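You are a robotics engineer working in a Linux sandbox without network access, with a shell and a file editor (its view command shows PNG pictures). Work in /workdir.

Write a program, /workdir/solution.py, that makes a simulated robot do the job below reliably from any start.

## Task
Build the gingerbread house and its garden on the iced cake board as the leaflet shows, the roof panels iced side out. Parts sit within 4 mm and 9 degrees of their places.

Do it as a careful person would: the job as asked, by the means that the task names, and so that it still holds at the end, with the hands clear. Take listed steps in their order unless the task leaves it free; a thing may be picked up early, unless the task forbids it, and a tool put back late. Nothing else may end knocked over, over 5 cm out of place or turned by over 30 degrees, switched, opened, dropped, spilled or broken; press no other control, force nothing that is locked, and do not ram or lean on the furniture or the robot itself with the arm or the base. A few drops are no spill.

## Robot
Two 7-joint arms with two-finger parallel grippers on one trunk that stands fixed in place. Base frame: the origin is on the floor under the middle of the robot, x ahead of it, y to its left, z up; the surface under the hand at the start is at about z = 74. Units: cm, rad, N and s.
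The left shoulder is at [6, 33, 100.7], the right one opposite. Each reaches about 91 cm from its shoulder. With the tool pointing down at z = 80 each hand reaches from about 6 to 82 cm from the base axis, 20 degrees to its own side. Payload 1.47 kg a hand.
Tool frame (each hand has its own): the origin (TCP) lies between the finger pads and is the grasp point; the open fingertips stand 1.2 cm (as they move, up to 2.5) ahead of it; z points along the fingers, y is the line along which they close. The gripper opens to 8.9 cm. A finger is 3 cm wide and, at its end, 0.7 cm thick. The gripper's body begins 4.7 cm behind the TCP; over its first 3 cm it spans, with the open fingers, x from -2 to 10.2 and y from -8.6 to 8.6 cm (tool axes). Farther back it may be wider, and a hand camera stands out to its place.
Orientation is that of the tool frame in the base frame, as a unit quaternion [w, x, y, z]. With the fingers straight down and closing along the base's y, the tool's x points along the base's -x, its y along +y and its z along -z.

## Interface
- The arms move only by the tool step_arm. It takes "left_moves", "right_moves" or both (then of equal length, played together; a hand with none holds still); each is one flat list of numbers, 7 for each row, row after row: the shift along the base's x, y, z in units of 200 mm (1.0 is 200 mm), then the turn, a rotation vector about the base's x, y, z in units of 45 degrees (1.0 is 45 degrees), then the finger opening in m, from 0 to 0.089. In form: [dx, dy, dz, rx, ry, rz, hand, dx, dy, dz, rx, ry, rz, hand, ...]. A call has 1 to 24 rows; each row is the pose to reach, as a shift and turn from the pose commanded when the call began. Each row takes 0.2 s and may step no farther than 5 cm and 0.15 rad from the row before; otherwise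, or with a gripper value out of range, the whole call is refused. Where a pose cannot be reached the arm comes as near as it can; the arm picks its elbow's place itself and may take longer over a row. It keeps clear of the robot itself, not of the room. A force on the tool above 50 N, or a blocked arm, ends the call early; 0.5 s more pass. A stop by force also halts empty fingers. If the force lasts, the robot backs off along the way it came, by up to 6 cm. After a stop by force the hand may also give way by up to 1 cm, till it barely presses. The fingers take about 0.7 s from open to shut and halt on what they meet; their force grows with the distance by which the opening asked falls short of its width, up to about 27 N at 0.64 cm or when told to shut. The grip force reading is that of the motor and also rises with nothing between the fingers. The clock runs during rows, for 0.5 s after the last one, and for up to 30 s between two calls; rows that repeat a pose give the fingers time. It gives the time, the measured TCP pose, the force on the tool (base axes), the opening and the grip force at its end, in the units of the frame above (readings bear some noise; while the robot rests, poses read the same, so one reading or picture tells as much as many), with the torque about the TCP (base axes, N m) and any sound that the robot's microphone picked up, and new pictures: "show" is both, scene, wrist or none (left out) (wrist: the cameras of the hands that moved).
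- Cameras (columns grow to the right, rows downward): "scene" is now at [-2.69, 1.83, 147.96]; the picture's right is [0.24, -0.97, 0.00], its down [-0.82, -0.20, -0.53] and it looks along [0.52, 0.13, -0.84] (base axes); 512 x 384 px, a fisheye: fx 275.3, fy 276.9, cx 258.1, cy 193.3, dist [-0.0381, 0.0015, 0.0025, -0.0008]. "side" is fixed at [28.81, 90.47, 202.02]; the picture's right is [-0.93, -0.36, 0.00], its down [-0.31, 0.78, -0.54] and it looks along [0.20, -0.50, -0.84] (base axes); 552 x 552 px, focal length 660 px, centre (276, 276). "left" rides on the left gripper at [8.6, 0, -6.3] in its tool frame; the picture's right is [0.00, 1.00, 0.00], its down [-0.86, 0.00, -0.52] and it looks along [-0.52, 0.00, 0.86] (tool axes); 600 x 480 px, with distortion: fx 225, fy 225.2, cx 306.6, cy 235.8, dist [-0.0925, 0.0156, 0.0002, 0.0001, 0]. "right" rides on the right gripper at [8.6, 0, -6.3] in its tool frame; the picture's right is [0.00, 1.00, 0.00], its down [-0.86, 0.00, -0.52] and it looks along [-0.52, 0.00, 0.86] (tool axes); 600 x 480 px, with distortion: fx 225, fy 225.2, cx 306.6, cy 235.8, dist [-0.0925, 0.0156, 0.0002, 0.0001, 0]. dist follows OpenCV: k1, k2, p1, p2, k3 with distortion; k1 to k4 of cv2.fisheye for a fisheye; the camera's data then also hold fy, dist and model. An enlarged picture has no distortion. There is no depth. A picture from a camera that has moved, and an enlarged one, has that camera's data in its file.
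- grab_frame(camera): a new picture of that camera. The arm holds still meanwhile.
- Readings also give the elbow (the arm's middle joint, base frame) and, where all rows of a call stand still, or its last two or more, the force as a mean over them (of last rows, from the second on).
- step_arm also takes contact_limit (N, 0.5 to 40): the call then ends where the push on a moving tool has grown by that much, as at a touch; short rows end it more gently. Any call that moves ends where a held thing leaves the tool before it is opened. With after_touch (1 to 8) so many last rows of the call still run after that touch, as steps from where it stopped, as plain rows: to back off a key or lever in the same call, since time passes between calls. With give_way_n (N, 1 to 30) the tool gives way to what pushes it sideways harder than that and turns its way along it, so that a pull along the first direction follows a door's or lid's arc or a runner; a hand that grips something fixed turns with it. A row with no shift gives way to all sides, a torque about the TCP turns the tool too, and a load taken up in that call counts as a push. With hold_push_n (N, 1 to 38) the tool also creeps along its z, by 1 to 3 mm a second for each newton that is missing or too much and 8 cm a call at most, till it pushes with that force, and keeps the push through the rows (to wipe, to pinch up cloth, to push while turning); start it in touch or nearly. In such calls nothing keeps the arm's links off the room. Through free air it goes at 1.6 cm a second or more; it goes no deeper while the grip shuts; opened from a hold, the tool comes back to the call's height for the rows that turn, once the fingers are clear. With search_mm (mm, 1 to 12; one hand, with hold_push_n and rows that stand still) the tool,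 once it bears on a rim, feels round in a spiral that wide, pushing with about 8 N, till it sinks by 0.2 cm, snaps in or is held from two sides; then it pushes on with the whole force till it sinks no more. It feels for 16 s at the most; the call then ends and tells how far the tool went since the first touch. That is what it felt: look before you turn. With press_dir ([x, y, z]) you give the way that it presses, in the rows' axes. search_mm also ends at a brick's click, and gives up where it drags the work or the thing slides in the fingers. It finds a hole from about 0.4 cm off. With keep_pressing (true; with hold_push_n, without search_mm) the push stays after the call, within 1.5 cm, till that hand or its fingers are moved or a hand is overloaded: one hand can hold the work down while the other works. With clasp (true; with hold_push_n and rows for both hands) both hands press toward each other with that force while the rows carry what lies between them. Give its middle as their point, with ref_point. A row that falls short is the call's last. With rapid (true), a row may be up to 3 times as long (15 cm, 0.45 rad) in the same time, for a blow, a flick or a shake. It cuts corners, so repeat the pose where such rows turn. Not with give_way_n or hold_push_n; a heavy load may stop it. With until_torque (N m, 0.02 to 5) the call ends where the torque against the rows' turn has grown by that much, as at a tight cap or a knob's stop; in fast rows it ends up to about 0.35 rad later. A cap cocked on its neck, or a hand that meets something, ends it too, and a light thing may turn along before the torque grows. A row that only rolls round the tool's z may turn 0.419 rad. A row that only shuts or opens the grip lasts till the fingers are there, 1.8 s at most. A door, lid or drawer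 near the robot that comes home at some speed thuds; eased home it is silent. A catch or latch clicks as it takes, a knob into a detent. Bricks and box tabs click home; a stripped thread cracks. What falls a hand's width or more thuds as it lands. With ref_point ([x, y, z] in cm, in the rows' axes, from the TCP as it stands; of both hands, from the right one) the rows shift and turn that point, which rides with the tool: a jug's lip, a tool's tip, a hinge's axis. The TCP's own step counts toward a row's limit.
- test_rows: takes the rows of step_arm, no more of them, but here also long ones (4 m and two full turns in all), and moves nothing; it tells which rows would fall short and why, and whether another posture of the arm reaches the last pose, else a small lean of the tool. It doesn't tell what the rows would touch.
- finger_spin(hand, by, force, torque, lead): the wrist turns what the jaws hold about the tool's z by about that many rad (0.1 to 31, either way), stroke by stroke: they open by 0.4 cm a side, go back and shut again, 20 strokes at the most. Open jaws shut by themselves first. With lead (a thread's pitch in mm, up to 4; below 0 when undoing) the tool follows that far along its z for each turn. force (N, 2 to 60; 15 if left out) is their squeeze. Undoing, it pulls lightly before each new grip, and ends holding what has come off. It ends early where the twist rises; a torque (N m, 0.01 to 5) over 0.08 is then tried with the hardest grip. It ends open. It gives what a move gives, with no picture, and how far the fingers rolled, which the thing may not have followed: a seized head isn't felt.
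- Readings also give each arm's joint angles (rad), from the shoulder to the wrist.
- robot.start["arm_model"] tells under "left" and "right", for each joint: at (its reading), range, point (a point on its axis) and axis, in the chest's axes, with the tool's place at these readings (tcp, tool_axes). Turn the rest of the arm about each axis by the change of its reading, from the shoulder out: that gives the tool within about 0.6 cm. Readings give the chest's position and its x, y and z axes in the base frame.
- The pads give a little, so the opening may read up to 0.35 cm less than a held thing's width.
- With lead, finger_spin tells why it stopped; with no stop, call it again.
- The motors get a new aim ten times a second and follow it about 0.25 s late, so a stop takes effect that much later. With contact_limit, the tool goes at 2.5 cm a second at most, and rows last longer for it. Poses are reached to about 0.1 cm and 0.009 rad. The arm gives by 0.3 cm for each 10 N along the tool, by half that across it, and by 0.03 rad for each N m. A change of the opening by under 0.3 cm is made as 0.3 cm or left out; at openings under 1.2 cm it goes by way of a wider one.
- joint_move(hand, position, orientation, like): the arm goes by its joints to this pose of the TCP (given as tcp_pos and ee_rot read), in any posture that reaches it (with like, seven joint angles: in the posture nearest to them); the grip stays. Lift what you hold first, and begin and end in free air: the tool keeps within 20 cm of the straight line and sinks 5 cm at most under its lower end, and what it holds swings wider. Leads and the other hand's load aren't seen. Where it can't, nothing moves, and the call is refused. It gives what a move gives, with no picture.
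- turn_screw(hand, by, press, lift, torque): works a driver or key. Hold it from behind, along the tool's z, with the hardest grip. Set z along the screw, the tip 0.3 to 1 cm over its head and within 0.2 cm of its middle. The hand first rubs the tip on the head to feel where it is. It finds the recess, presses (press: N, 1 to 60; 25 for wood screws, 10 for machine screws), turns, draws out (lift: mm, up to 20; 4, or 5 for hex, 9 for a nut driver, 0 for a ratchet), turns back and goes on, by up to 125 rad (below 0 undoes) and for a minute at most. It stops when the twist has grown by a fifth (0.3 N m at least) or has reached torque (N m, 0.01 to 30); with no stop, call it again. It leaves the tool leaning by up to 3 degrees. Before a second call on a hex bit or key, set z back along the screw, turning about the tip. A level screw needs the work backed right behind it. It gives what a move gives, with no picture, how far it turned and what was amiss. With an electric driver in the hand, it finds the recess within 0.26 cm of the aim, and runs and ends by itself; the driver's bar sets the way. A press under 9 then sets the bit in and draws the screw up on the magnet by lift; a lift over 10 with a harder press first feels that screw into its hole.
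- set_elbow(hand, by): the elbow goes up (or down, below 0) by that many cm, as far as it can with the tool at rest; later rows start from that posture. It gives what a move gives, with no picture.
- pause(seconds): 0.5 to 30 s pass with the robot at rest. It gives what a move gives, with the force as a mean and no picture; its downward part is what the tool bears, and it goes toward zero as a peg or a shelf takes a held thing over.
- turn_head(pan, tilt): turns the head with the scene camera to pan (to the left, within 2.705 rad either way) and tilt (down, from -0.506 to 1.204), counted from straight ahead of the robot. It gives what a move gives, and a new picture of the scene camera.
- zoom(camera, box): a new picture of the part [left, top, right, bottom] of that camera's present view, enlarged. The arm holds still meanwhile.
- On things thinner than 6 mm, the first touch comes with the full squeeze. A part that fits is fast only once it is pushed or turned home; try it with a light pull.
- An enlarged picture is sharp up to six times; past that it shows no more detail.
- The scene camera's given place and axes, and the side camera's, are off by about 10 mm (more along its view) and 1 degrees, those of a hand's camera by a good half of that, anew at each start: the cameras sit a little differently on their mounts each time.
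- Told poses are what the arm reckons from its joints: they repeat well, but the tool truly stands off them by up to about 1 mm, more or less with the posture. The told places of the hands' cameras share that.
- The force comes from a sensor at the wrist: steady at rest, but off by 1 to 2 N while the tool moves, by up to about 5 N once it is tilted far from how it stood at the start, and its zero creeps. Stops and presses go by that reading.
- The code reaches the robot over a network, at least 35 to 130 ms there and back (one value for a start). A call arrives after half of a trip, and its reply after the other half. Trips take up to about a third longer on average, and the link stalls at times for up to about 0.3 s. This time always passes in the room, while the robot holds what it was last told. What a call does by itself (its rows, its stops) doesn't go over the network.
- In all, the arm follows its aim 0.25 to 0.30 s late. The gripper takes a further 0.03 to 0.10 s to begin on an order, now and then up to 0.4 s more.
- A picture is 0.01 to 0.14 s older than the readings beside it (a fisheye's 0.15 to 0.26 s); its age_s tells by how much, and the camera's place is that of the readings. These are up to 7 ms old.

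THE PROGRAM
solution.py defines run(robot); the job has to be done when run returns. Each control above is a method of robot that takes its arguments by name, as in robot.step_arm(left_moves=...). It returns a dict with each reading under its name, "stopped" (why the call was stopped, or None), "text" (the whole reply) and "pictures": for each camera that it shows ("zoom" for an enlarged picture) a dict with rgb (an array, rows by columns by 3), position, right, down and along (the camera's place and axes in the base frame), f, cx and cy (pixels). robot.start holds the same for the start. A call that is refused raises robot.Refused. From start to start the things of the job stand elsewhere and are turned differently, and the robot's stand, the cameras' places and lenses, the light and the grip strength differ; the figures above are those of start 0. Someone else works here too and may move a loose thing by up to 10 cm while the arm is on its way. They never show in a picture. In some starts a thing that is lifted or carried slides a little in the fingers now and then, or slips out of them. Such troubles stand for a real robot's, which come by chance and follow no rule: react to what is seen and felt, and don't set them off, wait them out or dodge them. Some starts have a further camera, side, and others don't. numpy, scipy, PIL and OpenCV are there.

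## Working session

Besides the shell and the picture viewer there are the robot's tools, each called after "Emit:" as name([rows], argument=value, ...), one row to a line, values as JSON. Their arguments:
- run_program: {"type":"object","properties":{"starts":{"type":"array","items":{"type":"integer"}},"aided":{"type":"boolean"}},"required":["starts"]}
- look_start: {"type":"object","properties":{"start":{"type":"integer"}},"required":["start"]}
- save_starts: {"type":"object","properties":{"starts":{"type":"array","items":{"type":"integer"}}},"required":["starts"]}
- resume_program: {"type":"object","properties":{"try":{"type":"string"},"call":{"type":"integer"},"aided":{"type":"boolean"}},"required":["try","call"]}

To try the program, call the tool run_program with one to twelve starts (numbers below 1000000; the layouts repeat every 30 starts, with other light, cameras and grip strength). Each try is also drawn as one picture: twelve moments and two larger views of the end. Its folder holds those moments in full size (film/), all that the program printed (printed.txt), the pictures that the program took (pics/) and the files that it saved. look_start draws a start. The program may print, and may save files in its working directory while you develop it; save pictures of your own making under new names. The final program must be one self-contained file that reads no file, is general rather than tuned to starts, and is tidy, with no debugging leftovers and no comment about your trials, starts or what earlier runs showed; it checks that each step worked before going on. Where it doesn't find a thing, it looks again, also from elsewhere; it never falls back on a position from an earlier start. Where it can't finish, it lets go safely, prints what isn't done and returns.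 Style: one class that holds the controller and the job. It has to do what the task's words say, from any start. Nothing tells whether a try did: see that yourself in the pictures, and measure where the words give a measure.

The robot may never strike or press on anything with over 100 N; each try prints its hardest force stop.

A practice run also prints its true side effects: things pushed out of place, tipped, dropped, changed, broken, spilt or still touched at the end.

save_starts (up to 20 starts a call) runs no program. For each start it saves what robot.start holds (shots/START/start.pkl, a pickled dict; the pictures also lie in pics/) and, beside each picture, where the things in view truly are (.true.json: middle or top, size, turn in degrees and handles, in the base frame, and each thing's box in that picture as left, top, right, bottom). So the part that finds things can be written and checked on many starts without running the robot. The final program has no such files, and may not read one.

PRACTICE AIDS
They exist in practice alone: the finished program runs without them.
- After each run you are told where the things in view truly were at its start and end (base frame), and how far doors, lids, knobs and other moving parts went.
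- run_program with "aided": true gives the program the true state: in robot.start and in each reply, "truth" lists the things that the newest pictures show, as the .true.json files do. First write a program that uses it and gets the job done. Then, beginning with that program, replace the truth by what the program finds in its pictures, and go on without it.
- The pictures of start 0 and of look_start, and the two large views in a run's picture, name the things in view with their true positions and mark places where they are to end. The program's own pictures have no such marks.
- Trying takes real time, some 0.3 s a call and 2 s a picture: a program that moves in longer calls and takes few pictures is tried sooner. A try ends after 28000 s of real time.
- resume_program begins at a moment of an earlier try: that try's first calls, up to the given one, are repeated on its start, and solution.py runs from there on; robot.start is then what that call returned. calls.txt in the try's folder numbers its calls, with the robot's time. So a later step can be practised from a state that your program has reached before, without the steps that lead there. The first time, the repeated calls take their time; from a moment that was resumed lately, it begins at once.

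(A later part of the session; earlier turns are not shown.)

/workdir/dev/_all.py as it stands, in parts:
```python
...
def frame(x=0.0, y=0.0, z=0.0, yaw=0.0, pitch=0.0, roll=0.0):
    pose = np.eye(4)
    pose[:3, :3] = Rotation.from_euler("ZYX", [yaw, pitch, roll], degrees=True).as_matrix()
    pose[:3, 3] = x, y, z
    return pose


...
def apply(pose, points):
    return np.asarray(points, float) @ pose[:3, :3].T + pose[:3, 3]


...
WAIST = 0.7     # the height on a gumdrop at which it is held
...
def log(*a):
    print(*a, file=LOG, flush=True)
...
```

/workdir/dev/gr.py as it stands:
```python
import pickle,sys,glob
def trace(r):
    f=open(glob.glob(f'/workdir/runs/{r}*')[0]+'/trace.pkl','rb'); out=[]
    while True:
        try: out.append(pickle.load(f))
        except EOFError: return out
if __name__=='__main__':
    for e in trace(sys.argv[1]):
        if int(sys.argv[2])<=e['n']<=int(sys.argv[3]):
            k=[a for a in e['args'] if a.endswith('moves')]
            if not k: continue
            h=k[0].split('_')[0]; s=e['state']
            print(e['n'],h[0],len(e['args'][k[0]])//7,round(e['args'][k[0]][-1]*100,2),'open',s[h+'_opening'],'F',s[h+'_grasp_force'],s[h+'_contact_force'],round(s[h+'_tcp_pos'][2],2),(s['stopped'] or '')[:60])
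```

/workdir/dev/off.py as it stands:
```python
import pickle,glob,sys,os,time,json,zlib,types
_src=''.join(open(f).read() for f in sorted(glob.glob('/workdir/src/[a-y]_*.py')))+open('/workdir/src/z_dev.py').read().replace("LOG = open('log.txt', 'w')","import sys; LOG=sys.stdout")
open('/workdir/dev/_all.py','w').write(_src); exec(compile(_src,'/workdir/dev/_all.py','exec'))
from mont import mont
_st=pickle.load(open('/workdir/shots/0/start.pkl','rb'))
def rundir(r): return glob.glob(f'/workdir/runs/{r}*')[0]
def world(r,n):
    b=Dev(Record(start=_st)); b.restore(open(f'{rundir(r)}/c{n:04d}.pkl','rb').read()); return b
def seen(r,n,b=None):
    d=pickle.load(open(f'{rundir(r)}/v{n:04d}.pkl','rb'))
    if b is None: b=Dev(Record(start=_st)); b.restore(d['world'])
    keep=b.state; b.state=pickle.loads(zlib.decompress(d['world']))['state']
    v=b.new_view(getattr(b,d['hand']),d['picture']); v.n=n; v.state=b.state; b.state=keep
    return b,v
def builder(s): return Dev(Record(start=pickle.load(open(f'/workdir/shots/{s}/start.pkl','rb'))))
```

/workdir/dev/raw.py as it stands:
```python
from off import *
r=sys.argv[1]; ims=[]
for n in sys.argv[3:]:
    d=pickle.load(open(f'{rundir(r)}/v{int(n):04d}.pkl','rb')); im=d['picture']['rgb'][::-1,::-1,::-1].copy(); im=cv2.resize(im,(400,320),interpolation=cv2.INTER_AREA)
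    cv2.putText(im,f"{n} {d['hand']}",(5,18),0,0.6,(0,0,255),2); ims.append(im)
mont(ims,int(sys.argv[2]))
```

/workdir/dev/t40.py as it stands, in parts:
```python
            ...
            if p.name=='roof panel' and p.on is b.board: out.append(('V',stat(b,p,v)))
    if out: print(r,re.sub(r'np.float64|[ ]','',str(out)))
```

```bash
cd /workdir/dev; cat > t45.py <<'EOF'
from gr import *
import re,numpy as np
from scipy.spatial.transform import Rotation as R
for d in sorted(glob.glob(f'/workdir/runs/{sys.argv[1]}_*')):
    r=d.split('/')[-1]; T=trace(r); out=[]
    for i,e in enumerate(T):
        k=[a for a in e['args'] if a.endswith('moves')]
        if k and abs(e['args'][k[0]][-1]-0.0235)<1e-5:
            h=k[0].split('_')[0]; s=T[i+1]['state']; w,x,y,z=s[h+'_ee_rot']; M=R.from_quat([x,y,z,w]).as_matrix()
            lean=np.degrees(np.arccos(-M[2,2])); tip=s[h+'_tcp_pos'][2]+2.5*M[2,2]-1.5*abs(M[2,0])
            n=sum(1 for q in T[i+1:i+9] if k[0] in q['args'] and len(q['args'][k[0]])==14 and q['args'][k[0]][-1]<0.0165)
            out.append(f"{lean:.0f}°z{(tip-74)%1:.2f}:{s[h+'_opening']:.2f}/{s[h+'_grasp_force']:.1f}"+('!' if s['stopped'] else '')+(f'x{n}' if n>1 else ''))
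    print(r[-2:],' '.join(out[:7]))
EOF
python t45.py 034; python t45.py 028; python - <<'EOF'
from gr import *
for e in trace('034_start14'):
    if e['n'] in (409,447): print(e['text'][:900])
EOF
```

```text
10 0°z0.10:1.73/2.0x2 0°z0.06:1.76/3.0 30°z0.35:1.73/1.3!x2 29°z0.34:1.73/1.3!x3 0°z0.29:1.73/3.2! 6°z0.24:1.73/2.8
11 0°z0.07:1.77/3.9 0°z0.12:1.71/2.9 30°z0.30:1.68/2.2x2 0°z0.05:1.71/3.4 0°z0.11:1.71/3.7 0°z0.05:1.77/3.1 0°z0.11:1.71/2.3
12 0°z0.09:1.76/2.4 30°z0.39:1.66/2.3 36°z0.39:1.63/0.3!x3 32°z0.90:1.63/1.0x3 18°z0.20:1.66/1.9x4 6°z0.38:1.73/1.4x2
13 30°z0.32:1.68/1.5x3 26°z0.88:1.68/2.3 36°z0.32:1.68/2.0x3 0°z0.30:1.71/2.9 6°z0.31:1.75/2.3
14 12°z0.03:1.76/2.6 24°z0.35:1.68/1.7x4 36°z0.10:1.60/0.0!x4 36°z0.15:1.60/0.1x4 36°z0.09:1.60/0.0x4 36°z0.11:1.60/0.1x4 36°z0.13:1.65/0.0x4
15 30°z0.33:1.70/2.3 42°z0.13:1.70/1.9x3 30°z0.36:1.70/2.6 0°z0.28:1.70/3.0x2 nan°z0.31:1.70/2.3
16 12°z0.13:1.72/3.0 36°z0.30:1.68/2.4x2 nan°z0.20:1.72/3.0 24°z0.30:1.68/1.7x3 0°z0.32:1.64/2.1!x4 36°z0.29:1.72/2.2x2
17 1°z0.16:1.73/2.5 36°z0.32:1.67/1.7x4 36°z0.37:1.64/0.0x4 36°z0.43:1.60/0.0x4 36°z0.47:1.60/0.0x4 36°z0.39:1.64/0.0x4 36°z0.39:1.60/0.0x4
18 0°z0.04:1.72/3.3 24°z0.29:1.68/2.5 0°z0.17:1.72/3.5 24°z0.39:1.68/3.0 0°z0.33:1.68/2.7 0°z0.25:1.72/3.0
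19 0°z0.13:1.71/2.6 12°z0.06:1.77/4.3 0°z0.10:1.71/2.7 30°z0.26:1.71/3.0 0°z0.08:1.71/2.8 24°z0.31:1.71/2.1x2 24°z0.35:1.71/2.7
30 6°z0.06:1.73/2.6 30°z0.28:1.68/2.0x3 27°z0.21:1.68/1.0x2 6°z0.08:1.85/4.9 12°z0.09:1.75/3.9 30°z0.33:1.73/1.5x3 0°z0.36:1.73/1.7x2
37 0°z0.15:1.77/2.8x2 6°z0.33:1.71/1.8x3 0°z0.17:1.71/3.3 48°z0.32:1.67/2.7 18°z0.39:1.67/3.1 21°z0.98:1.67/2.8 36°z0.35:1.67/2.7
t: 1054.3
left_tcp_pos: [29.99, 59.98, 105.96]
left_ee_rot: [0.003, 1.0, 0.0, 0.003]
left_contact_force: [0.3, -0.7, 0.7]
left_mean force: [0.3, -0.81, 0.64]
left_moment: [0.09, 0.04, 0.0]
left_opening: 1.57
left_grasp_force: 0.1
left_joint angles: [-0.288, -0.452, -0.449, 2.161, -0.185, 1.396, -0.663]
left_elbow: [-2.78, 32.8, 129.12]
right_tcp_pos: [39.92, -25.76, 77.24]
right_ee_rot: [-0.124, 0.776, -0.596, -0.164]
right_contact_force: [-0.6, 0.4, -0.2]
right_mean force: [-0.83, 0.53, -0.13]
right_moment: [-0.05, -0.07, -0.02]
right_opening: 2.52
right_grasp_force: 0.1
right_joint angles: [-1.393, 0.475, 1.321, 2.621, -0.133, 0.545, 1.361]
right_elbow: [13.61, -46.39, 126.2]
right joints allow a turn about the tool's z of: [2.094, -5.236]
chest position: [-0.01, -0.01, 100.7]
chest axes: [[1.0, 0.0, 0.0], [0.0, 1.0, 0.0], [0.0, 0.0, 1.0]]
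head pan, tilt: [0.325, 1.082]
t: 1149.1
left_tcp_pos: [29.99, 59.98, 105.96]
left_ee_rot: [0.003, 1.0, 0.0, 0.003]
left_contact_force: [0.2, -0.9, 0.8]
left_mean force: [0.32, -0.82, 0.79]
left_moment: [0.12, 0.03, 0.0]
left_opening: 1.57
left_grasp_force: 0.0
left_joint angles: [-0.288, -0.452, -0.449, 2.161, -0.185, 1.396, -0.663]
left_elbow: [-2.78, 32.8, 129.12]
right_tcp_pos: [79.55, -3.35, 77.0]
right_ee_rot: [-0.042, 0.943, 0.124, 0.306]
right_contact_force: [-0.8, -0.7, -1.9]
right_mean force: [-0.72, -0.66, -1.96]
right_moment: [0.13, -0.25, 0.05]
right_opening: 1.6
right_grasp_force: 0.0
right_joint angles: [0.37, 1.075, 0.009, 1.229, -0.318, 0.223, 0.398]
right_elbow: [32.3, -22.69, 110.0]
right joints allow a turn about the tool's z of: [3.491, -3.84]
chest position: [-0.01, -0.01, 100.7]
chest axes: [[1.0, 0.0, 0.0], [0.0, 1.0, 0.0], [0.0, 0.0, 1.0]]
head pan, tilt: [0.325, 1.082]
stopped in row 2 (right/workdir/dev/t45.py:10: RuntimeWarning: invalid value encountered in arccos
  lean=np.degrees(np.arccos(-M[2,2])); tip=s[h+'_tcp_pos'][2]+2.5*M[2,2]-1.5*abs(M[2,0])
Traceback (most recent call last):
  File "/workdir/dev/t45.py", line 5, in <module>
    r=d.split('/')[-1]; T=trace(r); out=[]
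                          ~~~~~^^^
  File "/workdir/dev/gr.py", line 3, in trace
    f=open(glob.glob(f'/workdir/runs/{r}*')[0]+'/trace.pkl','rb'); out=[]
FileNotFoundError: [Errno 2] No such file or directory: '/workdir/runs/028_start30/trace.pkl'
```

```bash
cd /workdir/dev; cat > t46.py <<'EOF'
from off import *
import re
rows=[]
num=r'\[([^\]]*)\]'
for d in sorted(glob.glob('/workdir/runs/034_*')+glob.glob('/workdir/runs/028_*')+glob.glob('/workdir/runs/026_*')):
    L=open(d+'/log.txt').read().split('\n'); prev=None
    for i,l in enumerate(L):
        if l.startswith('   plan ') or l.startswith('   ferry '):
            if 'gumdrop' not in ' '.join(L[i+1:i+4]): continue
            v=[np.array(x.split(),float) for x in re.findall(num,l)]
            g=frame(*v[2],*v[3]) if 'plan' in l else frame(*v[0],*v[1])
            res=next((x for x in L[i+1:i+9] if 'gripped' in x or 'missed' in x),None)
            if not res: continue
            w=apply(inv(g),(0,0,WAIST)); ax=inv(g)[:3,2]; lean=np.degrees(np.arctan2(-ax[0],-ax[2]))
            s=-1 if lean<0 else 1
            key=(round(abs(lean)/6)*6,round(s*w[0]/0.55)*0.55,round(2.5-w[2],1))
            out='MISS' if 'missed' in res else '%s/%s'%tuple(res.split()[1:3])
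            if (key,out)!=prev: rows.append((key,out,d[-2:]))
            prev=key,out
import collections
G=collections.defaultdict(list)
for k,o,s in rows: G[(k[0],round(k[1],2)+0.0)].append(f'{k[2]}:'+(f'MISS{s}' if o=='MISS' else o[2:4]+o[-3:]))
for k in sorted(G): print(k,len(G[k]),' '.join(sorted(G[k])[:14]))
EOF
python t46.py | sed 's/np.float64//g'; sed -n '/def plan_gumdrop/,/pad = /p' ../src/j_panels.py | tail -12
```

```text
(0, -1.1) 8 0.4:52.65 0.4:56.73 0.4:6/.73 0.4:6/.73 0.4:6/1.7 0.6:6/.71 0.6:6/.72 0.6:6/.77
(0, -0.55) 3 0.4:52.64 0.4:6/.72 0.6:6/.72
(0, 0.0) 30 0.4:52.68 0.4:52.68 0.4:56.68 0.4:56.68 0.4:56.72 0.4:6/.68 0.4:6/.72 0.4:6/1.7 0.6:56.71 0.6:56.73 0.6:6/.71 0.6:6/.71 0.6:6/.71 0.6:6/.71
(0, 0.55) 2 0.4:6/.68 0.4:6/.72
(0, 1.1) 3 0.4:48.64 0.4:6/.71 0.4:6/.73
(6, -1.1) 1 0.1:52.67
(6, 0.0) 6 0.4:56.68 0.4:56.73 0.4:6/.72 0.4:6/.73 0.4:6/.73 0.4:6/.73
(6, 0.55) 1 0.2:6/.72
(6, 1.1) 8 0.3:56.66 0.3:56.68 0.3:6/.72 0.3:6/.72 0.3:6/.73 0.3:6/.73 0.3:6/.75 0.3:6/1.7
(12, 1.1) 2 0.3:6/.68 0.3:6/.69
(18, 1.1) 4 0.3:481.6 0.3:6/.67 0.3:6/.71 0.3:6/.73
(24, 1.1) 10 0.2:48.57 0.2:52.64 0.2:52.67 0.2:56.71 0.2:6/.67 0.2:6/.67 0.2:6/.68 0.2:6/.68 0.2:6/.71 0.2:6/.72
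(30, 1.1) 26 0.2:48.61 0.2:48.63 0.2:48.68 0.2:52.68 0.2:52.68 0.2:52.68 0.2:52.68 0.2:521.6 0.2:56.64 0.2:56.66 0.2:56.68 0.2:56.68 0.2:56.68 0.2:56.68
(36, 1.1) 14 0.2:521.6 0.2:56.72 0.2:6/.67 0.2:6/.68 0.2:6/.68 0.2:6/.69 0.2:6/.71 0.2:6/1.7 0.2:MISS17 0.2:MISS17 0.3:MISS14 0.4:6/.72 0.5:MISS14 0.5:MISS14
(42, 1.1) 3 0.2:52.68 0.2:521.6 0.4:521.7
(48, 1.1) 6 0.1:52.65 0.1:52.68 0.1:56.68 0.1:6/.67 0.1:6/.68 0.1:6/.71
(72, 0.55) 1 0.1:6/.73
(78, 0.55) 1 0.3:6/.77
(84, 0.55) 3 0.2:6/.76 0.3:6/.75 0.3:6/.77
(84, 1.1) 1 0.5:56.73
(90, 0.55) 1 0.3:6/.75
(90, 1.1) 1 0.1:6/.72
(96, 0.0) 1 0.5:6/.85
(102, 0.0) 1 0.5:6/.85
(114, 0.55) 1 0.5:6/.08
        for facing, lean, tilt, offset in itertools.product(facings, range(-60, 49, 6), tilts or [0], (0, -0.55, 0.55, -1.1, 1.1)):
            axis = (facing[0] @ hand_pose(0, 0, 0, 0, lean))[:3, :3].T @ up
            upright = lean if len(facing) > 1 else np.degrees(np.arctan2(-axis[0], -axis[2]))
            onward = upright - np.sign(upright) * tilt
            height = WAIST * np.cos(np.radians(tilt)) + 0.9 * np.sin(np.radians(tilt)) + 0.16 * (not tilts)
            leans = np.radians([lean, onward])
            rooms = np.array([waist[2] - self.floor_at(waist) - 0.1 - gumdrop.entry * (gumdrop.on is self.board), height - rim])
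            depth = np.min((rooms - 1.5 * np.abs(np.sin(leans)) + offset * np.sin(leans)) / np.cos(leans))
            cost = np.sum(leans ** 2) * 2 + (tilt / 20) ** 2 + offset ** 2 / 3 + (max(0.5 - depth, 0) / 0.2) ** 2
            if abs(onward) > 62 or depth < 0.1 or cost > best.cost:
                continue
            pad = frame(-offset, 0, depth - 2.5)
```

```bash
cd /workdir/dev; python - <<'EOF'
from gr import *
import glob
for e in trace('034_start14'):
    if 405<=e['n']<=413 or 384<=e['n']<=394: print(e['n'],e['state']['t'],e['state']['right_opening'],e['state']['right_grasp_force'],e['state']['right_contact_force'],[l for l in e['text'].split('\n') if ': ' not in l[:32]][:2], e['args'].get('right_moves',[0])[-1])
for d in sorted(glob.glob('/workdir/runs/034_*')):
    T=trace(d.split('/')[-1])
    for a,e in zip(T,T[1:]):
        k=[x for x in e['args'] if x.endswith('moves')]
        if k:
            h=k[0].split('_')[0]; g=e['args'][k[0]][-1]*100; o=e['state'][h+'_opening']
            if 1.3<g<2.4 and o>g+0.3: print(d[-2:],e['n'],g,a['state'][h+'_opening'],o,e['state'][h+'_grasp_force'],len(e['args'][k[0]])//7)
EOF
python raw.py 034_start14 4 374 377 381 396 403 420 442 458 2>&1 | tail -1
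```

```text
384 991.8 2.32 0.0 [-0.6, -0.3, -0.7] ["right joints allow a turn about the tool's z of: [6.283, -0.698]"] 0.0235
385 993.1 1.76 2.6 [-0.3, -0.4, -0.6] ["right joints allow a turn about the tool's z of: [6.283, -0.698]"] 0.016
386 994.8 1.76 3.1 [0.3, -0.2, -1.0] ["right joints allow a turn about the tool's z of: [6.283, -0.698]"] 0.016
387 1000.5 1.76 2.3 [-1.7, 0.9, -0.7] ["right joints allow a turn about the tool's z of: [5.585, -0.524]"] 0.016
388 1003.2 1.76 2.6 [-1.6, 1.0, -0.5] ["right joints allow a turn about the tool's z of: [5.585, -1.92]"] 0.016
389 1007.4 1.76 2.3 [-1.6, 1.1, -0.8] ["right joints allow a turn about the tool's z of: [5.76, -1.92]"] 0.016
390 1010.8 1.76 1.6 [-1.3, 0.7, 0.6] ["right joints allow a turn about the tool's z of: [5.76, -1.92]"] 0.016
391 1012.1 3.0 0.0 [-1.8, 0.6, -0.6] ["right joints allow a turn about the tool's z of: [5.76, -1.92]"] 0.03
392 1014.8 3.0 0.1 [-1.6, 1.0, -0.7] ["right joints allow a turn about the tool's z of: [5.76, -1.745]"] 0.03
393 1016.5 3.0 0.1 [-1.5, 0.8, -0.7] ["right joints allow a turn about the tool's z of: [5.585, -1.92]"] 0.03
394 1019.5 3.0 0.0 [-1.6, 1.2, -0.8] ['right hand out of reach, approached as far as the arm can: row 1'] 0
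405 1048.8 3.0 0.1 [-0.9, 0.7, -0.1] ["right joints allow a turn about the tool's z of: [2.094, -5.236]"] 0.03
406 1050.1 2.27 0.0 [-0.7, 0.6, 0.0] ["right joints allow a turn about the tool's z of: [2.094, -5.236]"] 0.0235
407 1051.4 1.68 1.7 [-1.0, 0.6, -0.1] ["right joints allow a turn about the tool's z of: [2.094, -5.236]"] 0.016
408 1052.5 1.96 0.1 [-1.0, 0.2, 0.2] ["right joints allow a turn about the tool's z of: [2.094, -5.236]"] 0.02
409 1054.3 2.52 0.1 [-0.6, 0.4, -0.2] ["right joints allow a turn about the tool's z of: [2.094, -5.236]"] 0.015600000000000001
410 1055.4 1.99 0.0 [-0.7, 0.8, -0.1] ["right joints allow a turn about the tool's z of: [2.094, -5.236]"] 0.0196
411 1056.5 1.57 2.1 [-0.7, 0.7, 0.0] ["right joints allow a turn about the tool's z of: [2.094, -5.236]"] 0.0152
412 1057.7 1.96 0.1 [-0.7, 0.4, 0.1] ["right joints allow a turn about the tool's z of: [2.094, -5.236]"] 0.0192
413 1058.8 1.57 2.7 [-1.0, 0.4, -0.2] ["right joints allow a turn about the tool's z of: [2.094, -5.236]"] 0.0148
12 418 1.56 1.95 2.53 0.3 2
14 409 1.56 1.96 2.52 0.1 2
```

View /workdir/pics/m.png

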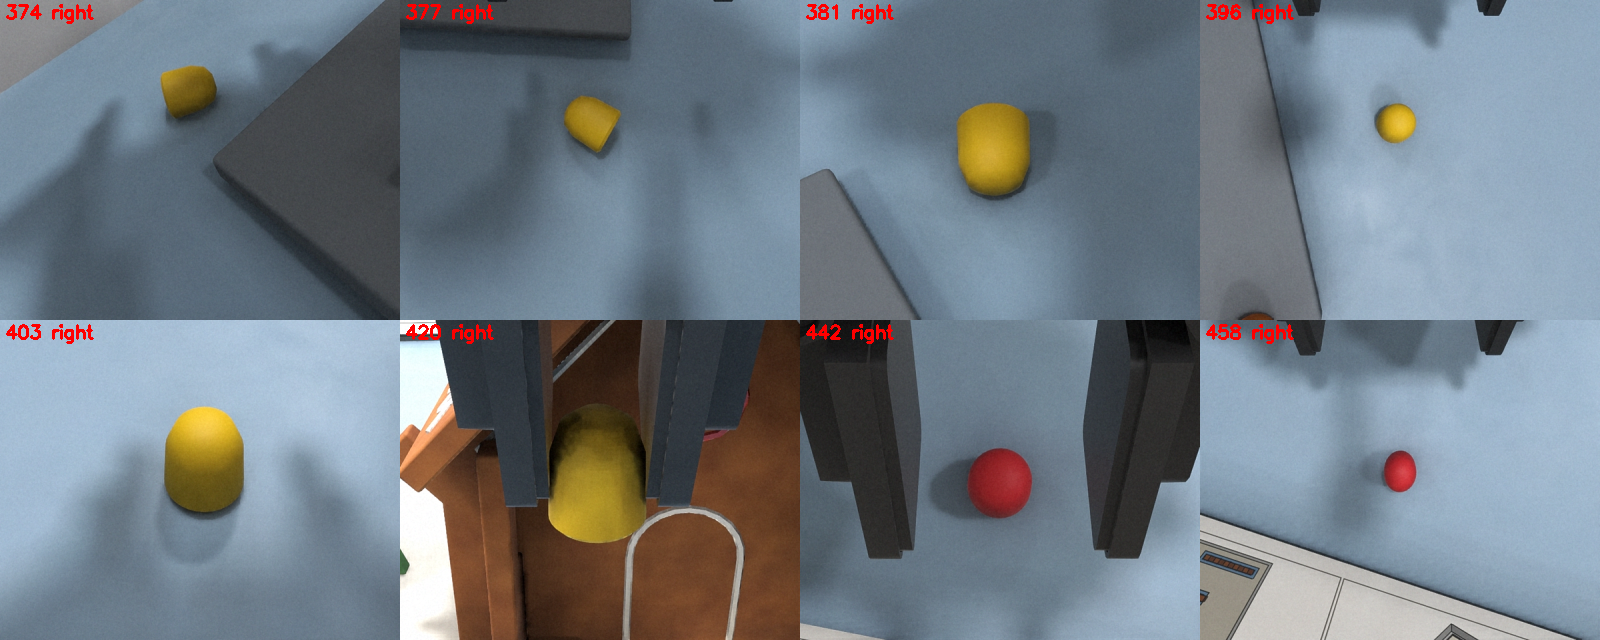

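```bash
cd /workdir; ls src dev | head -120; wc -l src/*.py
```

```text
dev:
_all.py
base.py
board.pkl
build.py
cal0.py
col.pkl
e1.py
e2.py
e30.py
e31.py
e32.py
ed.py
eng.py
fin.py
fit0.pkl
fit1.pkl
fit2.pkl
fit3.pkl
fit4.pkl
fit5.pkl
fit6.pkl
fit7.pkl
fit8.pkl
fit9.pkl
fitboard.py
geo.py
gr.py
he0.pkl
mont.py
off.py
outl.py
p1.py
p2.py
p3.py
p4.py
p5.py
p6.py
p7.py
p8.py
raw.py
s1.py
s2.py
s3.py
s4.py
s5.py
show.py
src_bak1
src_bak2
src_bak3
src_bak4
t1.py
t10.py
t11.py
t12.py
t13.py
t14.py
t15.py
t2.py
t20.py
t21.py
t22.py
t23.py
t24.py
t25.py
t26.py
t27.py
t3.py
t30.py
t31.py
t32.py
t33.py
t34.py
t4.py
t40.py
t41.py
t42.py
t43.py
t44.py
t45.py
t46.py
t5.py
t6.py
t7.py
t8.py
t9.py
top.py
tr.py
w0.pkl
w1.pkl
w2.pkl
w3.pkl
w4.pkl
w5.pkl
w6.pkl
w7.pkl
w8.pkl
w9.pkl

src:
a_geometry.py
b_models.py
c_vision.py
d_head.py
e_move.py
f_see.py
g_ready.py
h_layout.py
j_panels.py
k_loose.py
l_handle.py
m_job.py
z_dev.py
   131 src/a_geometry.py
   182 src/b_models.py
   126 src/c_vision.py
   121 src/d_head.py
   203 src/e_move.py
   313 src/f_see.py
    78 src/g_ready.py
   155 src/h_layout.py
   188 src/j_panels.py
   169 src/k_loose.py
   285 src/l_handle.py
    78 src/m_job.py
   103 src/z_dev.py
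  2132 total
```

```bash
cd /workdir; cat src/a_geometry.py src/b_models.py src/d_head.py
```

```text
"""Builds the gingerbread house and its garden on the iced cake board.

Lengths are in cm and angles in degrees. A pose is a 4 x 4 matrix. A panel's own frame has its
origin in the middle of its lower edge, x along that edge, y through the panel and z up.
"""
import contextlib
import functools
import itertools
from types import SimpleNamespace as Record

import cv2
import numpy as np
from numpy.linalg import inv, norm
from scipy.optimize import least_squares
from scipy.spatial.transform import Rotation


# ---------------------------------------------------------------- geometry

def frame(x=0.0, y=0.0, z=0.0, yaw=0.0, pitch=0.0, roll=0.0):
    pose = np.eye(4)
    pose[:3, :3] = Rotation.from_euler("ZYX", [yaw, pitch, roll], degrees=True).as_matrix()
    pose[:3, 3] = x, y, z
    return pose


def nudge(six):
    """The pose of a shift and a rotation vector, or many such."""
    rows = np.reshape(six, (-1, 6))
    poses = np.tile(np.eye(4), (len(rows), 1, 1))
    poses[:, :3, :3] = Rotation.from_rotvec(rows[:, 3:], degrees=True).as_matrix()
    poses[:, :3, 3] = rows[:, :3]
    return poses.reshape(np.shape(six)[:-1] + (4, 4))


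def six_of(pose):
    return np.r_[pose[:3, 3], Rotation.from_matrix(pose[:3, :3]).as_rotvec(degrees=True)]


def apply(pose, points):
    return np.asarray(points, float) @ pose[:3, :3].T + pose[:3, 3]


def shifted(pose, shift):
    """The pose after a shift in the base frame; many shifts give many poses."""
    offset = np.zeros(np.shape(shift)[:-1] + (4, 4))
    offset[..., :3, 3] = shift
    return pose + offset


def raised(pose, height):
    return shifted(pose, (0, 0, height))


def backed(pose, distance):
    """A tool pose, drawn back as steeply upwards as the plane between its fingers allows."""
    return shifted(pose, distance * unit((0, 0, 1) - pose[2, 1] * pose[:3, 1]))


def unit(vector):
    return np.asarray(vector, float) / np.maximum(norm(vector, axis=-1, keepdims=True), 1e-9)


def dot(a, b):
    return np.sum(a * b, axis=-1)


def heading(vector):
    return np.degrees(np.arctan2(vector[1], vector[0]))


def angle_between(a, b):
    return np.degrees(np.arctan2(norm(np.cross(a, b)), np.dot(a, b)))


def wrap(angle):
    return (angle + 180) % 360 - 180


def level(pose, height):
    """The same place and heading, but upright and at the given height."""
    return frame(*pose[:2, 3], height, heading(pose[:3, 0]))


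def hand_pose(x, y, z, turn=0.0, lean=0.0, roll=0.0):
    """Fingers down. Turn 0 has the camera towards -x; a lean below 0 lifts the camera."""
    return frame(x, y, z, turn, -lean, roll) @ np.diag([-1.0, 1.0, -1.0, 1.0])


TURNS = np.array([frame(yaw=yaw) for yaw in range(0, 360, 15)])


def prism(outline, depth, pose=np.eye(4)):
    """An outline in x and z, drawn out along y."""
    flat = np.array(outline, float)
    if np.sum(flat[:, 0] * np.roll(flat[:, 1], -1) - flat[:, 1] * np.roll(flat[:, 0], -1)) < 0:
        flat = flat[::-1]
    n = len(flat)
    verts = np.vstack([np.insert(flat, 1, y, axis=1) for y in (-depth / 2, depth / 2)])
    faces = [list(range(n)), list(range(2 * n - 1, n - 1, -1))]
    faces += [[(i + 1) % n, i, i + n, (i + 1) % n + n] for i in range(n)]
    return apply(pose, verts), faces


def lathe(profile, pose=np.eye(4), n=16, hollow=False):
    """A profile of (radius, z), turned about z."""
    turn = np.arange(n) * 2 * np.pi / n
    verts = np.array([(r * np.cos(a), r * np.sin(a), z) for r, z in profile for a in turn])
    m = len(profile)
    faces = [[k * n + i, k * n + (i + 1) % n, (k + 1) % m * n + (i + 1) % n, (k + 1) % m * n + i]
             for k in range(m if hollow else m - 1) for i in range(n)]
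    if not hollow:
        faces += [list(range(n - 1, -1, -1)), list(range((m - 1) * n, m * n))]
    return apply(pose, verts), faces


def mesh(*solids):
    verts, faces = np.zeros((0, 3)), []
    for points, loops in solids:
        faces += [np.array(loop) + len(verts) for loop in loops]
        verts = np.vstack([verts, points])
    normals = np.array([unit(np.cross(verts[f], verts[np.roll(f, -1)]).sum(0)) for f in faces])
    owner = {(a, b): k for k, f in enumerate(faces) for a, b in zip(f, np.roll(f, -1))}
    edges = np.array([(a, b, k, owner[b, a]) for (a, b), k in owner.items()])
    return Record(verts=verts, faces=faces, normals=normals, edges=edges,
                  middles=np.array([verts[f].mean(0) for f in faces]))


def grid(*axes):
    return np.stack(np.meshgrid(*axes, indexing="ij"), -1).reshape(-1, len(axes)).astype(float)


# ---------------------------------------------------------------- what the things look like

TABLE = 74.0
ICING = 1.4     # the board's top, above the table
DECK = 1.0      # a rack's top, above the table
THICK = 0.7     # every panel
RAIL = 0.6      # the height of the rails on the board

# Logarithms of red, green and blue, counted from those of the table.
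COLOURS = {name: np.float32(logs) for name, logs in {
    "table": (0.0, 0.0, 0.0), "icing": (0.4, 0.25, 0.1), "rail": (-0.25, -0.2, -0.15),
    "rack": (-0.32, -0.42, -0.48), "brown": (-0.3, -0.82, -1.25), "green": (-0.93, -0.64, -1.09),
    "red": (-0.05, -1.02, -1.05), "orange": (0.07, -0.53, -1.09), "yellow": (0.15, -0.15, -1.12),
    "purple": (-0.43, -1.0, -0.47)}.items()}


def block(x, y, z, pose=np.eye(4)):
    """A box between the given bounds."""
    outline = [(x[0], z[0]), (x[1], z[0]), (x[1], z[1]), (x[0], z[1])]
    return prism(outline, abs(y[1] - y[0]), pose @ frame(y=np.mean(y)))


def slot(pose, length, height, runs=None):
    """The rails round a panel's foot. runs gives length and middle of each piece of a broken side."""
    def rail(span, where):
        side = [(0.19, 0), (0.19, height - 0.06), (0.13, height)]
        return prism(side + [(-x, z) for x, z in side[::-1]], span, pose @ where)

    return ([rail(span, frame(x, s * 0.585, yaw=90)) for span, x in runs or [(length, 0)] for s in (-1, 1)]
            + [rail(1.5, frame(s * (length + 0.38) / 2)) for s in (-1, 1)])


def flat_kind(outline, bodies, **features):
    """A kind of part that is known by its outline. Its cloud is a spread of points within that."""
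    outline = np.float32(outline)
    low, high = outline.min(0), outline.max(0)
    area = cv2.contourArea(outline)
    spread = grid(*(np.linspace(a + 0.2, b - 0.2, int((b - a) / np.sqrt(area / 70)) + 1) for a, b in zip(low, high)))
    cloud = np.insert([point for point in spread if cv2.pointPolygonTest(outline, point, False) > 0], 1, 0, axis=1)
    return Record(bodies=bodies, cloud=cloud, area=area, size=norm(high - low), soft=False, **features)


def panel(colour, grip, entry, span, half, stands=(0,)):
    """A panel, from the right half of its outline.

    grip is the height at which the TCP holds it, entry how far it sinks into its place.
    span tells how it can be held edge to edge: the height, the turn of the hand, the width and the opening.
    stands are the turns in its own plane at which it stays upright on the table.
    """
    outline = half + [(-x, z) for x, z in half[::-1] if x > 0]
    return flat_kind(outline, [(mesh(prism(outline, THICK)), colour)], grip=grip, entry=entry, width=THICK,
                     spans=[span], stands=stands, foot=2 * max(x for x, z in half if z == 0))


def candy_stick():
    along = frame(pitch=90)
    bands = [lathe([(0.55, x - 0.4), (0.55, x + 0.4)], along) for x in np.arange(-3, 4) * 1.57]
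    bodies = [(mesh(*bands), "red"), (mesh(lathe([(0.54, -5.5), (0.54, 5.5)], along)), "icing")]
    return flat_kind([(5.2, -0.55), (5.2, 0.55), (-5.2, 0.55), (-5.2, -0.55)], bodies,
                     grip=2.0, entry=1.0, width=1.1, spans=[], stands=(0,))


def gumdrop_kind(colour):
    shape = mesh(lathe([(0.895, 0.0), (0.84, 1.15), (0.65, 1.62), (0.3, 1.8)], n=24))
    return Record(bodies=[(shape, colour)], area=2.7, size=2.4, soft=True, entry=0.27, width=1.75)


WAIST = 0.7     # the height on a gumdrop at which it is held
HEAD = [(1.03 * np.cos(a), 5.15 + 1.03 * np.sin(a)) for a in np.radians([-30, -5, 20, 45, 75])]
KINDS = {
    "wall": panel("brown", 5.7, RAIL, (3.2, 0, 6.4, 7.8),
                  [(5, 0), (5, 6.4), (4.22, 6.4), (4.02, 6.2), (4.02, 3.18), (3.18, 3.18), (3.18, 6.2), (2.98, 6.4)],
                  stands=(0, 90, -90)),
    "gable": panel("brown", 10.6, 6.4, (2.0, 90, 8.16, 8.32),
                   [(3.88, 0), (4.08, 0.2), (4.08, 3.22), (4.92, 3.22), (4.92, 0.2), (5.12, 0),
                    (6, 0), (6, 4.6), (7.2, 5.85), (6.65, 6.4), (6, 5.8), (0, 11.8)]),
    "roof panel": panel("brown", 8.3, 2.8, (4.2, 0, 8.4, 8.9), [(5.75, 0), (5.75, 8.4)], stands=(0, 180, 90, -90)),
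    "candy stick": candy_stick(),
    "tree foot": panel("green", 4.6, RAIL, (2.6, 90, 4.0, 6.2),
                       [(2.6, 0), (1.6, 2.6), (2, 2.6), (1.05, 4.95), (0.62, 4.95), (0.42, 4.75), (0.42, 2.4)]),
    "tree top": panel("green", 7.8, 5.0, (2.6, 90, 4.0, 6.2),
                      [(0.42, 2.5), (0.42, 0.2), (0.62, 0), (2.6, 0), (1.6, 2.6), (2, 2.6), (1.15, 5), (1.5, 5),
                       (0.12, 7.55)]),
    "fence": panel("brown", 3.9, RAIL, (2.05, 90, 7.0, 8.2),
                   [(3.5, 0), (3.5, 2.5), (2.8, 3.3), (2.1, 2.5), (1.4, 3.3), (0.7, 2.5), (0, 3.3)]),
    "man": panel("brown", 5.6, RAIL, (3.4, 90, 4.6, 6.0),
                 [(0, 1.55), (0.35, 0), (1.7, 0), (1.0, 2.95), (2.08, 2.9), (2.3, 3.4), (2.08, 3.95), (1.0, 4.27),
                  (0.55, 4.3)] + HEAD),
    **{f"{colour} gumdrop": gumdrop_kind(colour) for colour in ("yellow", "red", "purple", "orange")},
}
ON_RIDGE = ("roof panel", "candy stick")      # nothing guides these along the ridge
CARRIES = {"wall": "gable", "gable": "roof panel", "roof panel": "candy stick", "tree foot": "tree top"}


def on_board(x, y, yaw=0.0):
    return frame(x, y, ICING, yaw)


def on_rack(x, y):
    return frame(x, y, DECK)


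def on_slope(side):
    """A roof panel's place: its lower edge in the gables' hooks, its iced side (-y) out."""
    return on_board(6 * side, 4.5, 90 * side) @ frame(z=5.8, roll=-45) @ frame(y=-THICK / 2)


# The leaflet's steps: kind of part, its rack, where it stands there, its place on the board.
LEAFLET = [
    *[("wall", "house rack", on_rack(6.4 * s, -11.5), on_board(4.5 * s, 4.5, 90)) for s in (-1, 1)],
    *[("gable", "house rack", on_rack(0, y), on_board(0, to)) for y, to in ((6.5, 8.1), (12, 0.9))],
    *[("roof panel", "house rack", on_rack(0, y), on_slope(s)) for y, s in ((-5.5, -1), (0.3, 1))],
    ("candy stick", "house rack", frame(10.4, 3, DECK + 1.3, 90), frame(0, 4.5, ICING + 12.46, 90)),
    *[("tree foot", "garden rack", on_rack(5 * s, 6.5), on_board(11 * s, 4.5, 90)) for s in (-1, 1)],
    *[("tree top", "garden rack", on_rack(5 * s, 12), on_board(11 * s, 4.5)) for s in (-1, 1)],
    ("yellow gumdrop", None, None, on_board(-2.1, -4.3)),
    ("red gumdrop", None, None, on_board(2.1, -4.3)),
    ("purple gumdrop", None, None, on_board(-2.1, -8.9)),
    ("orange gumdrop", None, None, on_board(2.1, -8.9)),
    *[("fence", "garden rack", on_rack(5.5 * s, -4.5), on_board(9.2 * s, -9.2)) for s in (-1, 1)],
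    *[("man", "garden rack", on_rack(5 * s, 1), on_board(7 * s, -4.5)) for s in (-1, 1)],
]


def board_bodies():
    ring = [(0.985, 0), (1.365, 0), (1.365, 0.21), (1.305, 0.27), (1.045, 0.27), (0.985, 0.21)]
    broken = {"wall": [(5.5, 0)], "tree foot": [(1.9, -1.7), (1.9, 1.7)]}
    rails = []
    for kind, _, _, place in LEAFLET:
        if kind in ("wall", "tree foot", "fence", "man"):
            rails += slot(place, KINDS[kind].foot + 0.11, RAIL, broken.get(kind))
        elif "gumdrop" in kind:
            rails.append(lathe(ring, place, hollow=True))
    return [(mesh(block((-14.5, 14.5), (-11.2, 11.2), (0, ICING))), "icing"), (mesh(*rails), "rail")]


def rack_bodies(name):
    holders = [solid for kind, rack, home, _ in LEAFLET if rack == name and kind != "candy stick"
               for solid in slot(home, KINDS[kind].foot + 0.15, 0.95)]
    return [(mesh(block((-13, 13), (-15, 15), (DECK - 0.5, DECK))), "rack"), (mesh(*holders), "rack")]


def fingertip(gap):
    """How far the fingertips stand ahead of the TCP."""
    return np.interp(gap, (3.0, 5.0, 7.0, 8.9), (2.5, 2.3, 1.9, 1.2))


def hand_solids(gap):
    """The fingers, and all that is behind them, in the tool's frame."""
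    a, tip = gap / 2, fingertip(gap)
    knuckle = 5.3 + 0.8 * a, np.interp(a, (0, 1.5, 2.5, 4.45), (-3.8, -4.6, -5.2, -7.0))
    link = [(a, tip - 3.8), (a + 1.6, tip - 4.1), knuckle, (5, knuckle[1] - 2.5), (a, -4.7)]
    fingers, rest = [], []
    for side in (frame(), frame(yaw=180)):
        fingers += [block((-1.6, 1.6), (a, a + 0.68), (tip - 3.8, tip), side),
                    block((-1.0, 1.0), (a + 0.68, a + 1.3), (tip - 4.2, tip - 0.85), side)]
        rest.append(prism(link, 2.6, side @ frame(yaw=90)))
    rest += [prism([(-2.1, -4.6), (2.1, -4.6), (3.8, -16), (-3.8, -16)], 10.2),
             block((-5.5, -2.5), (-1.7, 1.7), (-11.9, -7.5))]
    return fingers, rest


CAMERA_BODY = [prism([(7.0, -7.7), (8.8, -6.0), (10.7, -8.5), (8.8, -9.7)], 4.0),
               prism([(3.4, -11.0), (7.6, -8.2), (8.4, -9.3), (3.4, -12.6)], 1.6)]


CAMERA = frame(8.6, 0, -6.3) @ frame(pitch=-31.14) @ frame(yaw=90)


def skin(shape, spacing=0.8):
    """Points along all edges of a shape."""
    ends = shape.verts[shape.edges[shape.edges[:, 0] < shape.edges[:, 1], :2]]
    points = np.vstack([np.linspace(a, b, int(norm(b - a) / spacing) + 2) for a, b in ends])
    return points[np.unique(np.rint(points * 4), axis=0, return_index=True)[1]]


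@functools.cache
def hand_skin(gap):
    fingers, rest = hand_solids(gap)
    return skin(mesh(*fingers)), skin(mesh(*rest, *CAMERA_BODY))


# ---------------------------------------------------------------- the job

class Trouble(Exception):
    """A step did not go as it should."""


class OutOfReach(Trouble):
    """A part or its place cannot be reached where the board and the racks now stand."""


class Builder:
    """Moves the two arms, keeps track of every thing by the hand cameras, and does the job."""

    def __init__(self, robot):
        self.robot = robot
        self.state = robot.start
        self.hands = [Record(name=name, side=side, shoulder=np.array([6.0, 33.0 * side, 100.7]), gap=8.9,
                             mount=np.zeros(6), tint=None, lens=robot.start["pictures"][name],
                             rest=hand_pose(*rest, 106, 180))
                      for name, side, rest in (("left", 1, (30, 60)), ("right", -1, (36, -46)))]
        self.left, self.right = self.hands
        self.board = Record(name="board", bodies=board_bodies(), on=None, local=None)
        racks = {name: Record(name=name, bodies=rack_bodies(name), on=None, local=None, hand=hand)
                 for name, hand in (("house rack", self.left), ("garden rack", self.right))}
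        self.plates = [self.board, *racks.values()]
        self.parts = [Record(name=kind, **vars(KINDS[kind]), on=racks.get(rack), local=home,
                             rack=racks.get(rack), home=home, place=place, near=None,
                             loose=rack is None, stuck=False, done=False)
                      for kind, rack, home, place in LEAFLET]
        self.chance = np.random.default_rng(0)
        self.table = None       # on the plan: where the table is
        self.barred = None      # on the plan: where something tall may be
        self.drawn = []         # the plates that were drawn nearer, in that order, each with where it stood
        self.busy = None        # the hand that is out of its rest

    # ------------------------------------------------------------ where things are

    def tool(self, hand):
        w, x, y, z = self.state[f"{hand.name}_ee_rot"]
        pose = frame(*self.state[f"{hand.name}_tcp_pos"])
        pose[:3, :3] = Rotation.from_quat([x, y, z, w]).as_matrix()
        return pose

    def opening(self, hand):
        return self.state[f"{hand.name}_opening"]

    def grip_force(self, hand):
        return self.state[f"{hand.name}_grasp_force"]

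    def load(self, hand):
        return next((part for part in self.parts if part.on is hand), None)

    def held(self, thing):
        return thing.on is self.left or thing.on is self.right

    def pose(self, thing, view=None):
        """A thing's pose: it rests on the table, on another thing or in a hand."""
        if thing.on is None:
            return thing.local
        if self.held(thing):
            own = view is not None and view.hand is thing.on
            return (view.camera @ inv(CAMERA) if own else self.tool(thing.on)) @ thing.local
        return self.pose(thing.on) @ thing.local

    def attach(self, thing, carrier, pose=None):
        """From now on the thing goes with this carrier."""
        pose = self.pose(thing) if pose is None else pose
        thing.on, thing.local = carrier, np.eye(4)
        thing.local = inv(self.pose(thing)) @ pose

    def lose(self, part):
        """From now on it is only known near which point a part should be."""
        if part.local is not None:
            part.near = self.middle(part)
            part.near[2] = self.floor_at(part.near) + 0.8
        part.on, part.local, part.loose = None, None, True

    def middle(self, thing):
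        corners = self.extent(thing)
        return (corners.min(0) + corners.max(0)) / 2

    def known(self):
        return [thing for thing in self.plates + self.parts if thing.local is not None
                and (thing.on is None or self.held(thing) or thing.on.local is not None)]

    def extent(self, thing):
        """The corners of a thing, in the base frame."""
        return apply(self.pose(thing), np.vstack([shape.verts for shape, _ in thing.bodies]))

    def relief(self, *without):
        """Heights over the plan: as they are, widened a little, and widened for free travel."""
        near, _ = render(PLAN, [(shape, FROM_ABOVE @ self.pose(thing)) for thing in self.known()
                                if not self.held(thing) and not any(thing is other for other in without)
                                for shape, _ in thing.bodies])
        heights = np.float32(np.maximum(FROM_ABOVE[2, 3] - 1 / np.maximum(near, 1e-9), TABLE))
        if self.barred is not None:
            heights[self.barred] = TABLE + 34
        wide = cv2.dilate(heights, disc(1.75 / CELL))
        for part in self.parts:
            if part.local is None and part.near is not None and not part.soft:
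                around = norm((plan_points() - part.near)[..., :2], axis=-1) < part.size / 2 + 3
                wide[around] = np.maximum(wide[around], part.near[2] + 0.7 * part.size)
        return Record(exact=heights, tight=cv2.dilate(heights, disc(1)), wide=wide)

    @staticmethod
    def headroom(heights, points):
        return np.min(points[:, 2] - sample(heights, on_plan(points), cv2.INTER_NEAREST))

    def carrier_at(self, point):
        """The plate under a point, if any."""
        for plate in self.plates:
            half = plate.bodies[0][0].verts.max(0)
            if np.all(np.abs(apply(inv(plate.local), point)[:2]) < half[:2]):
                return plate
        return None

    def floor_at(self, point):
        plate = self.carrier_at(point)
        return TABLE + (0 if plate is None else plate.bodies[0][0].verts[:, 2].max())
```

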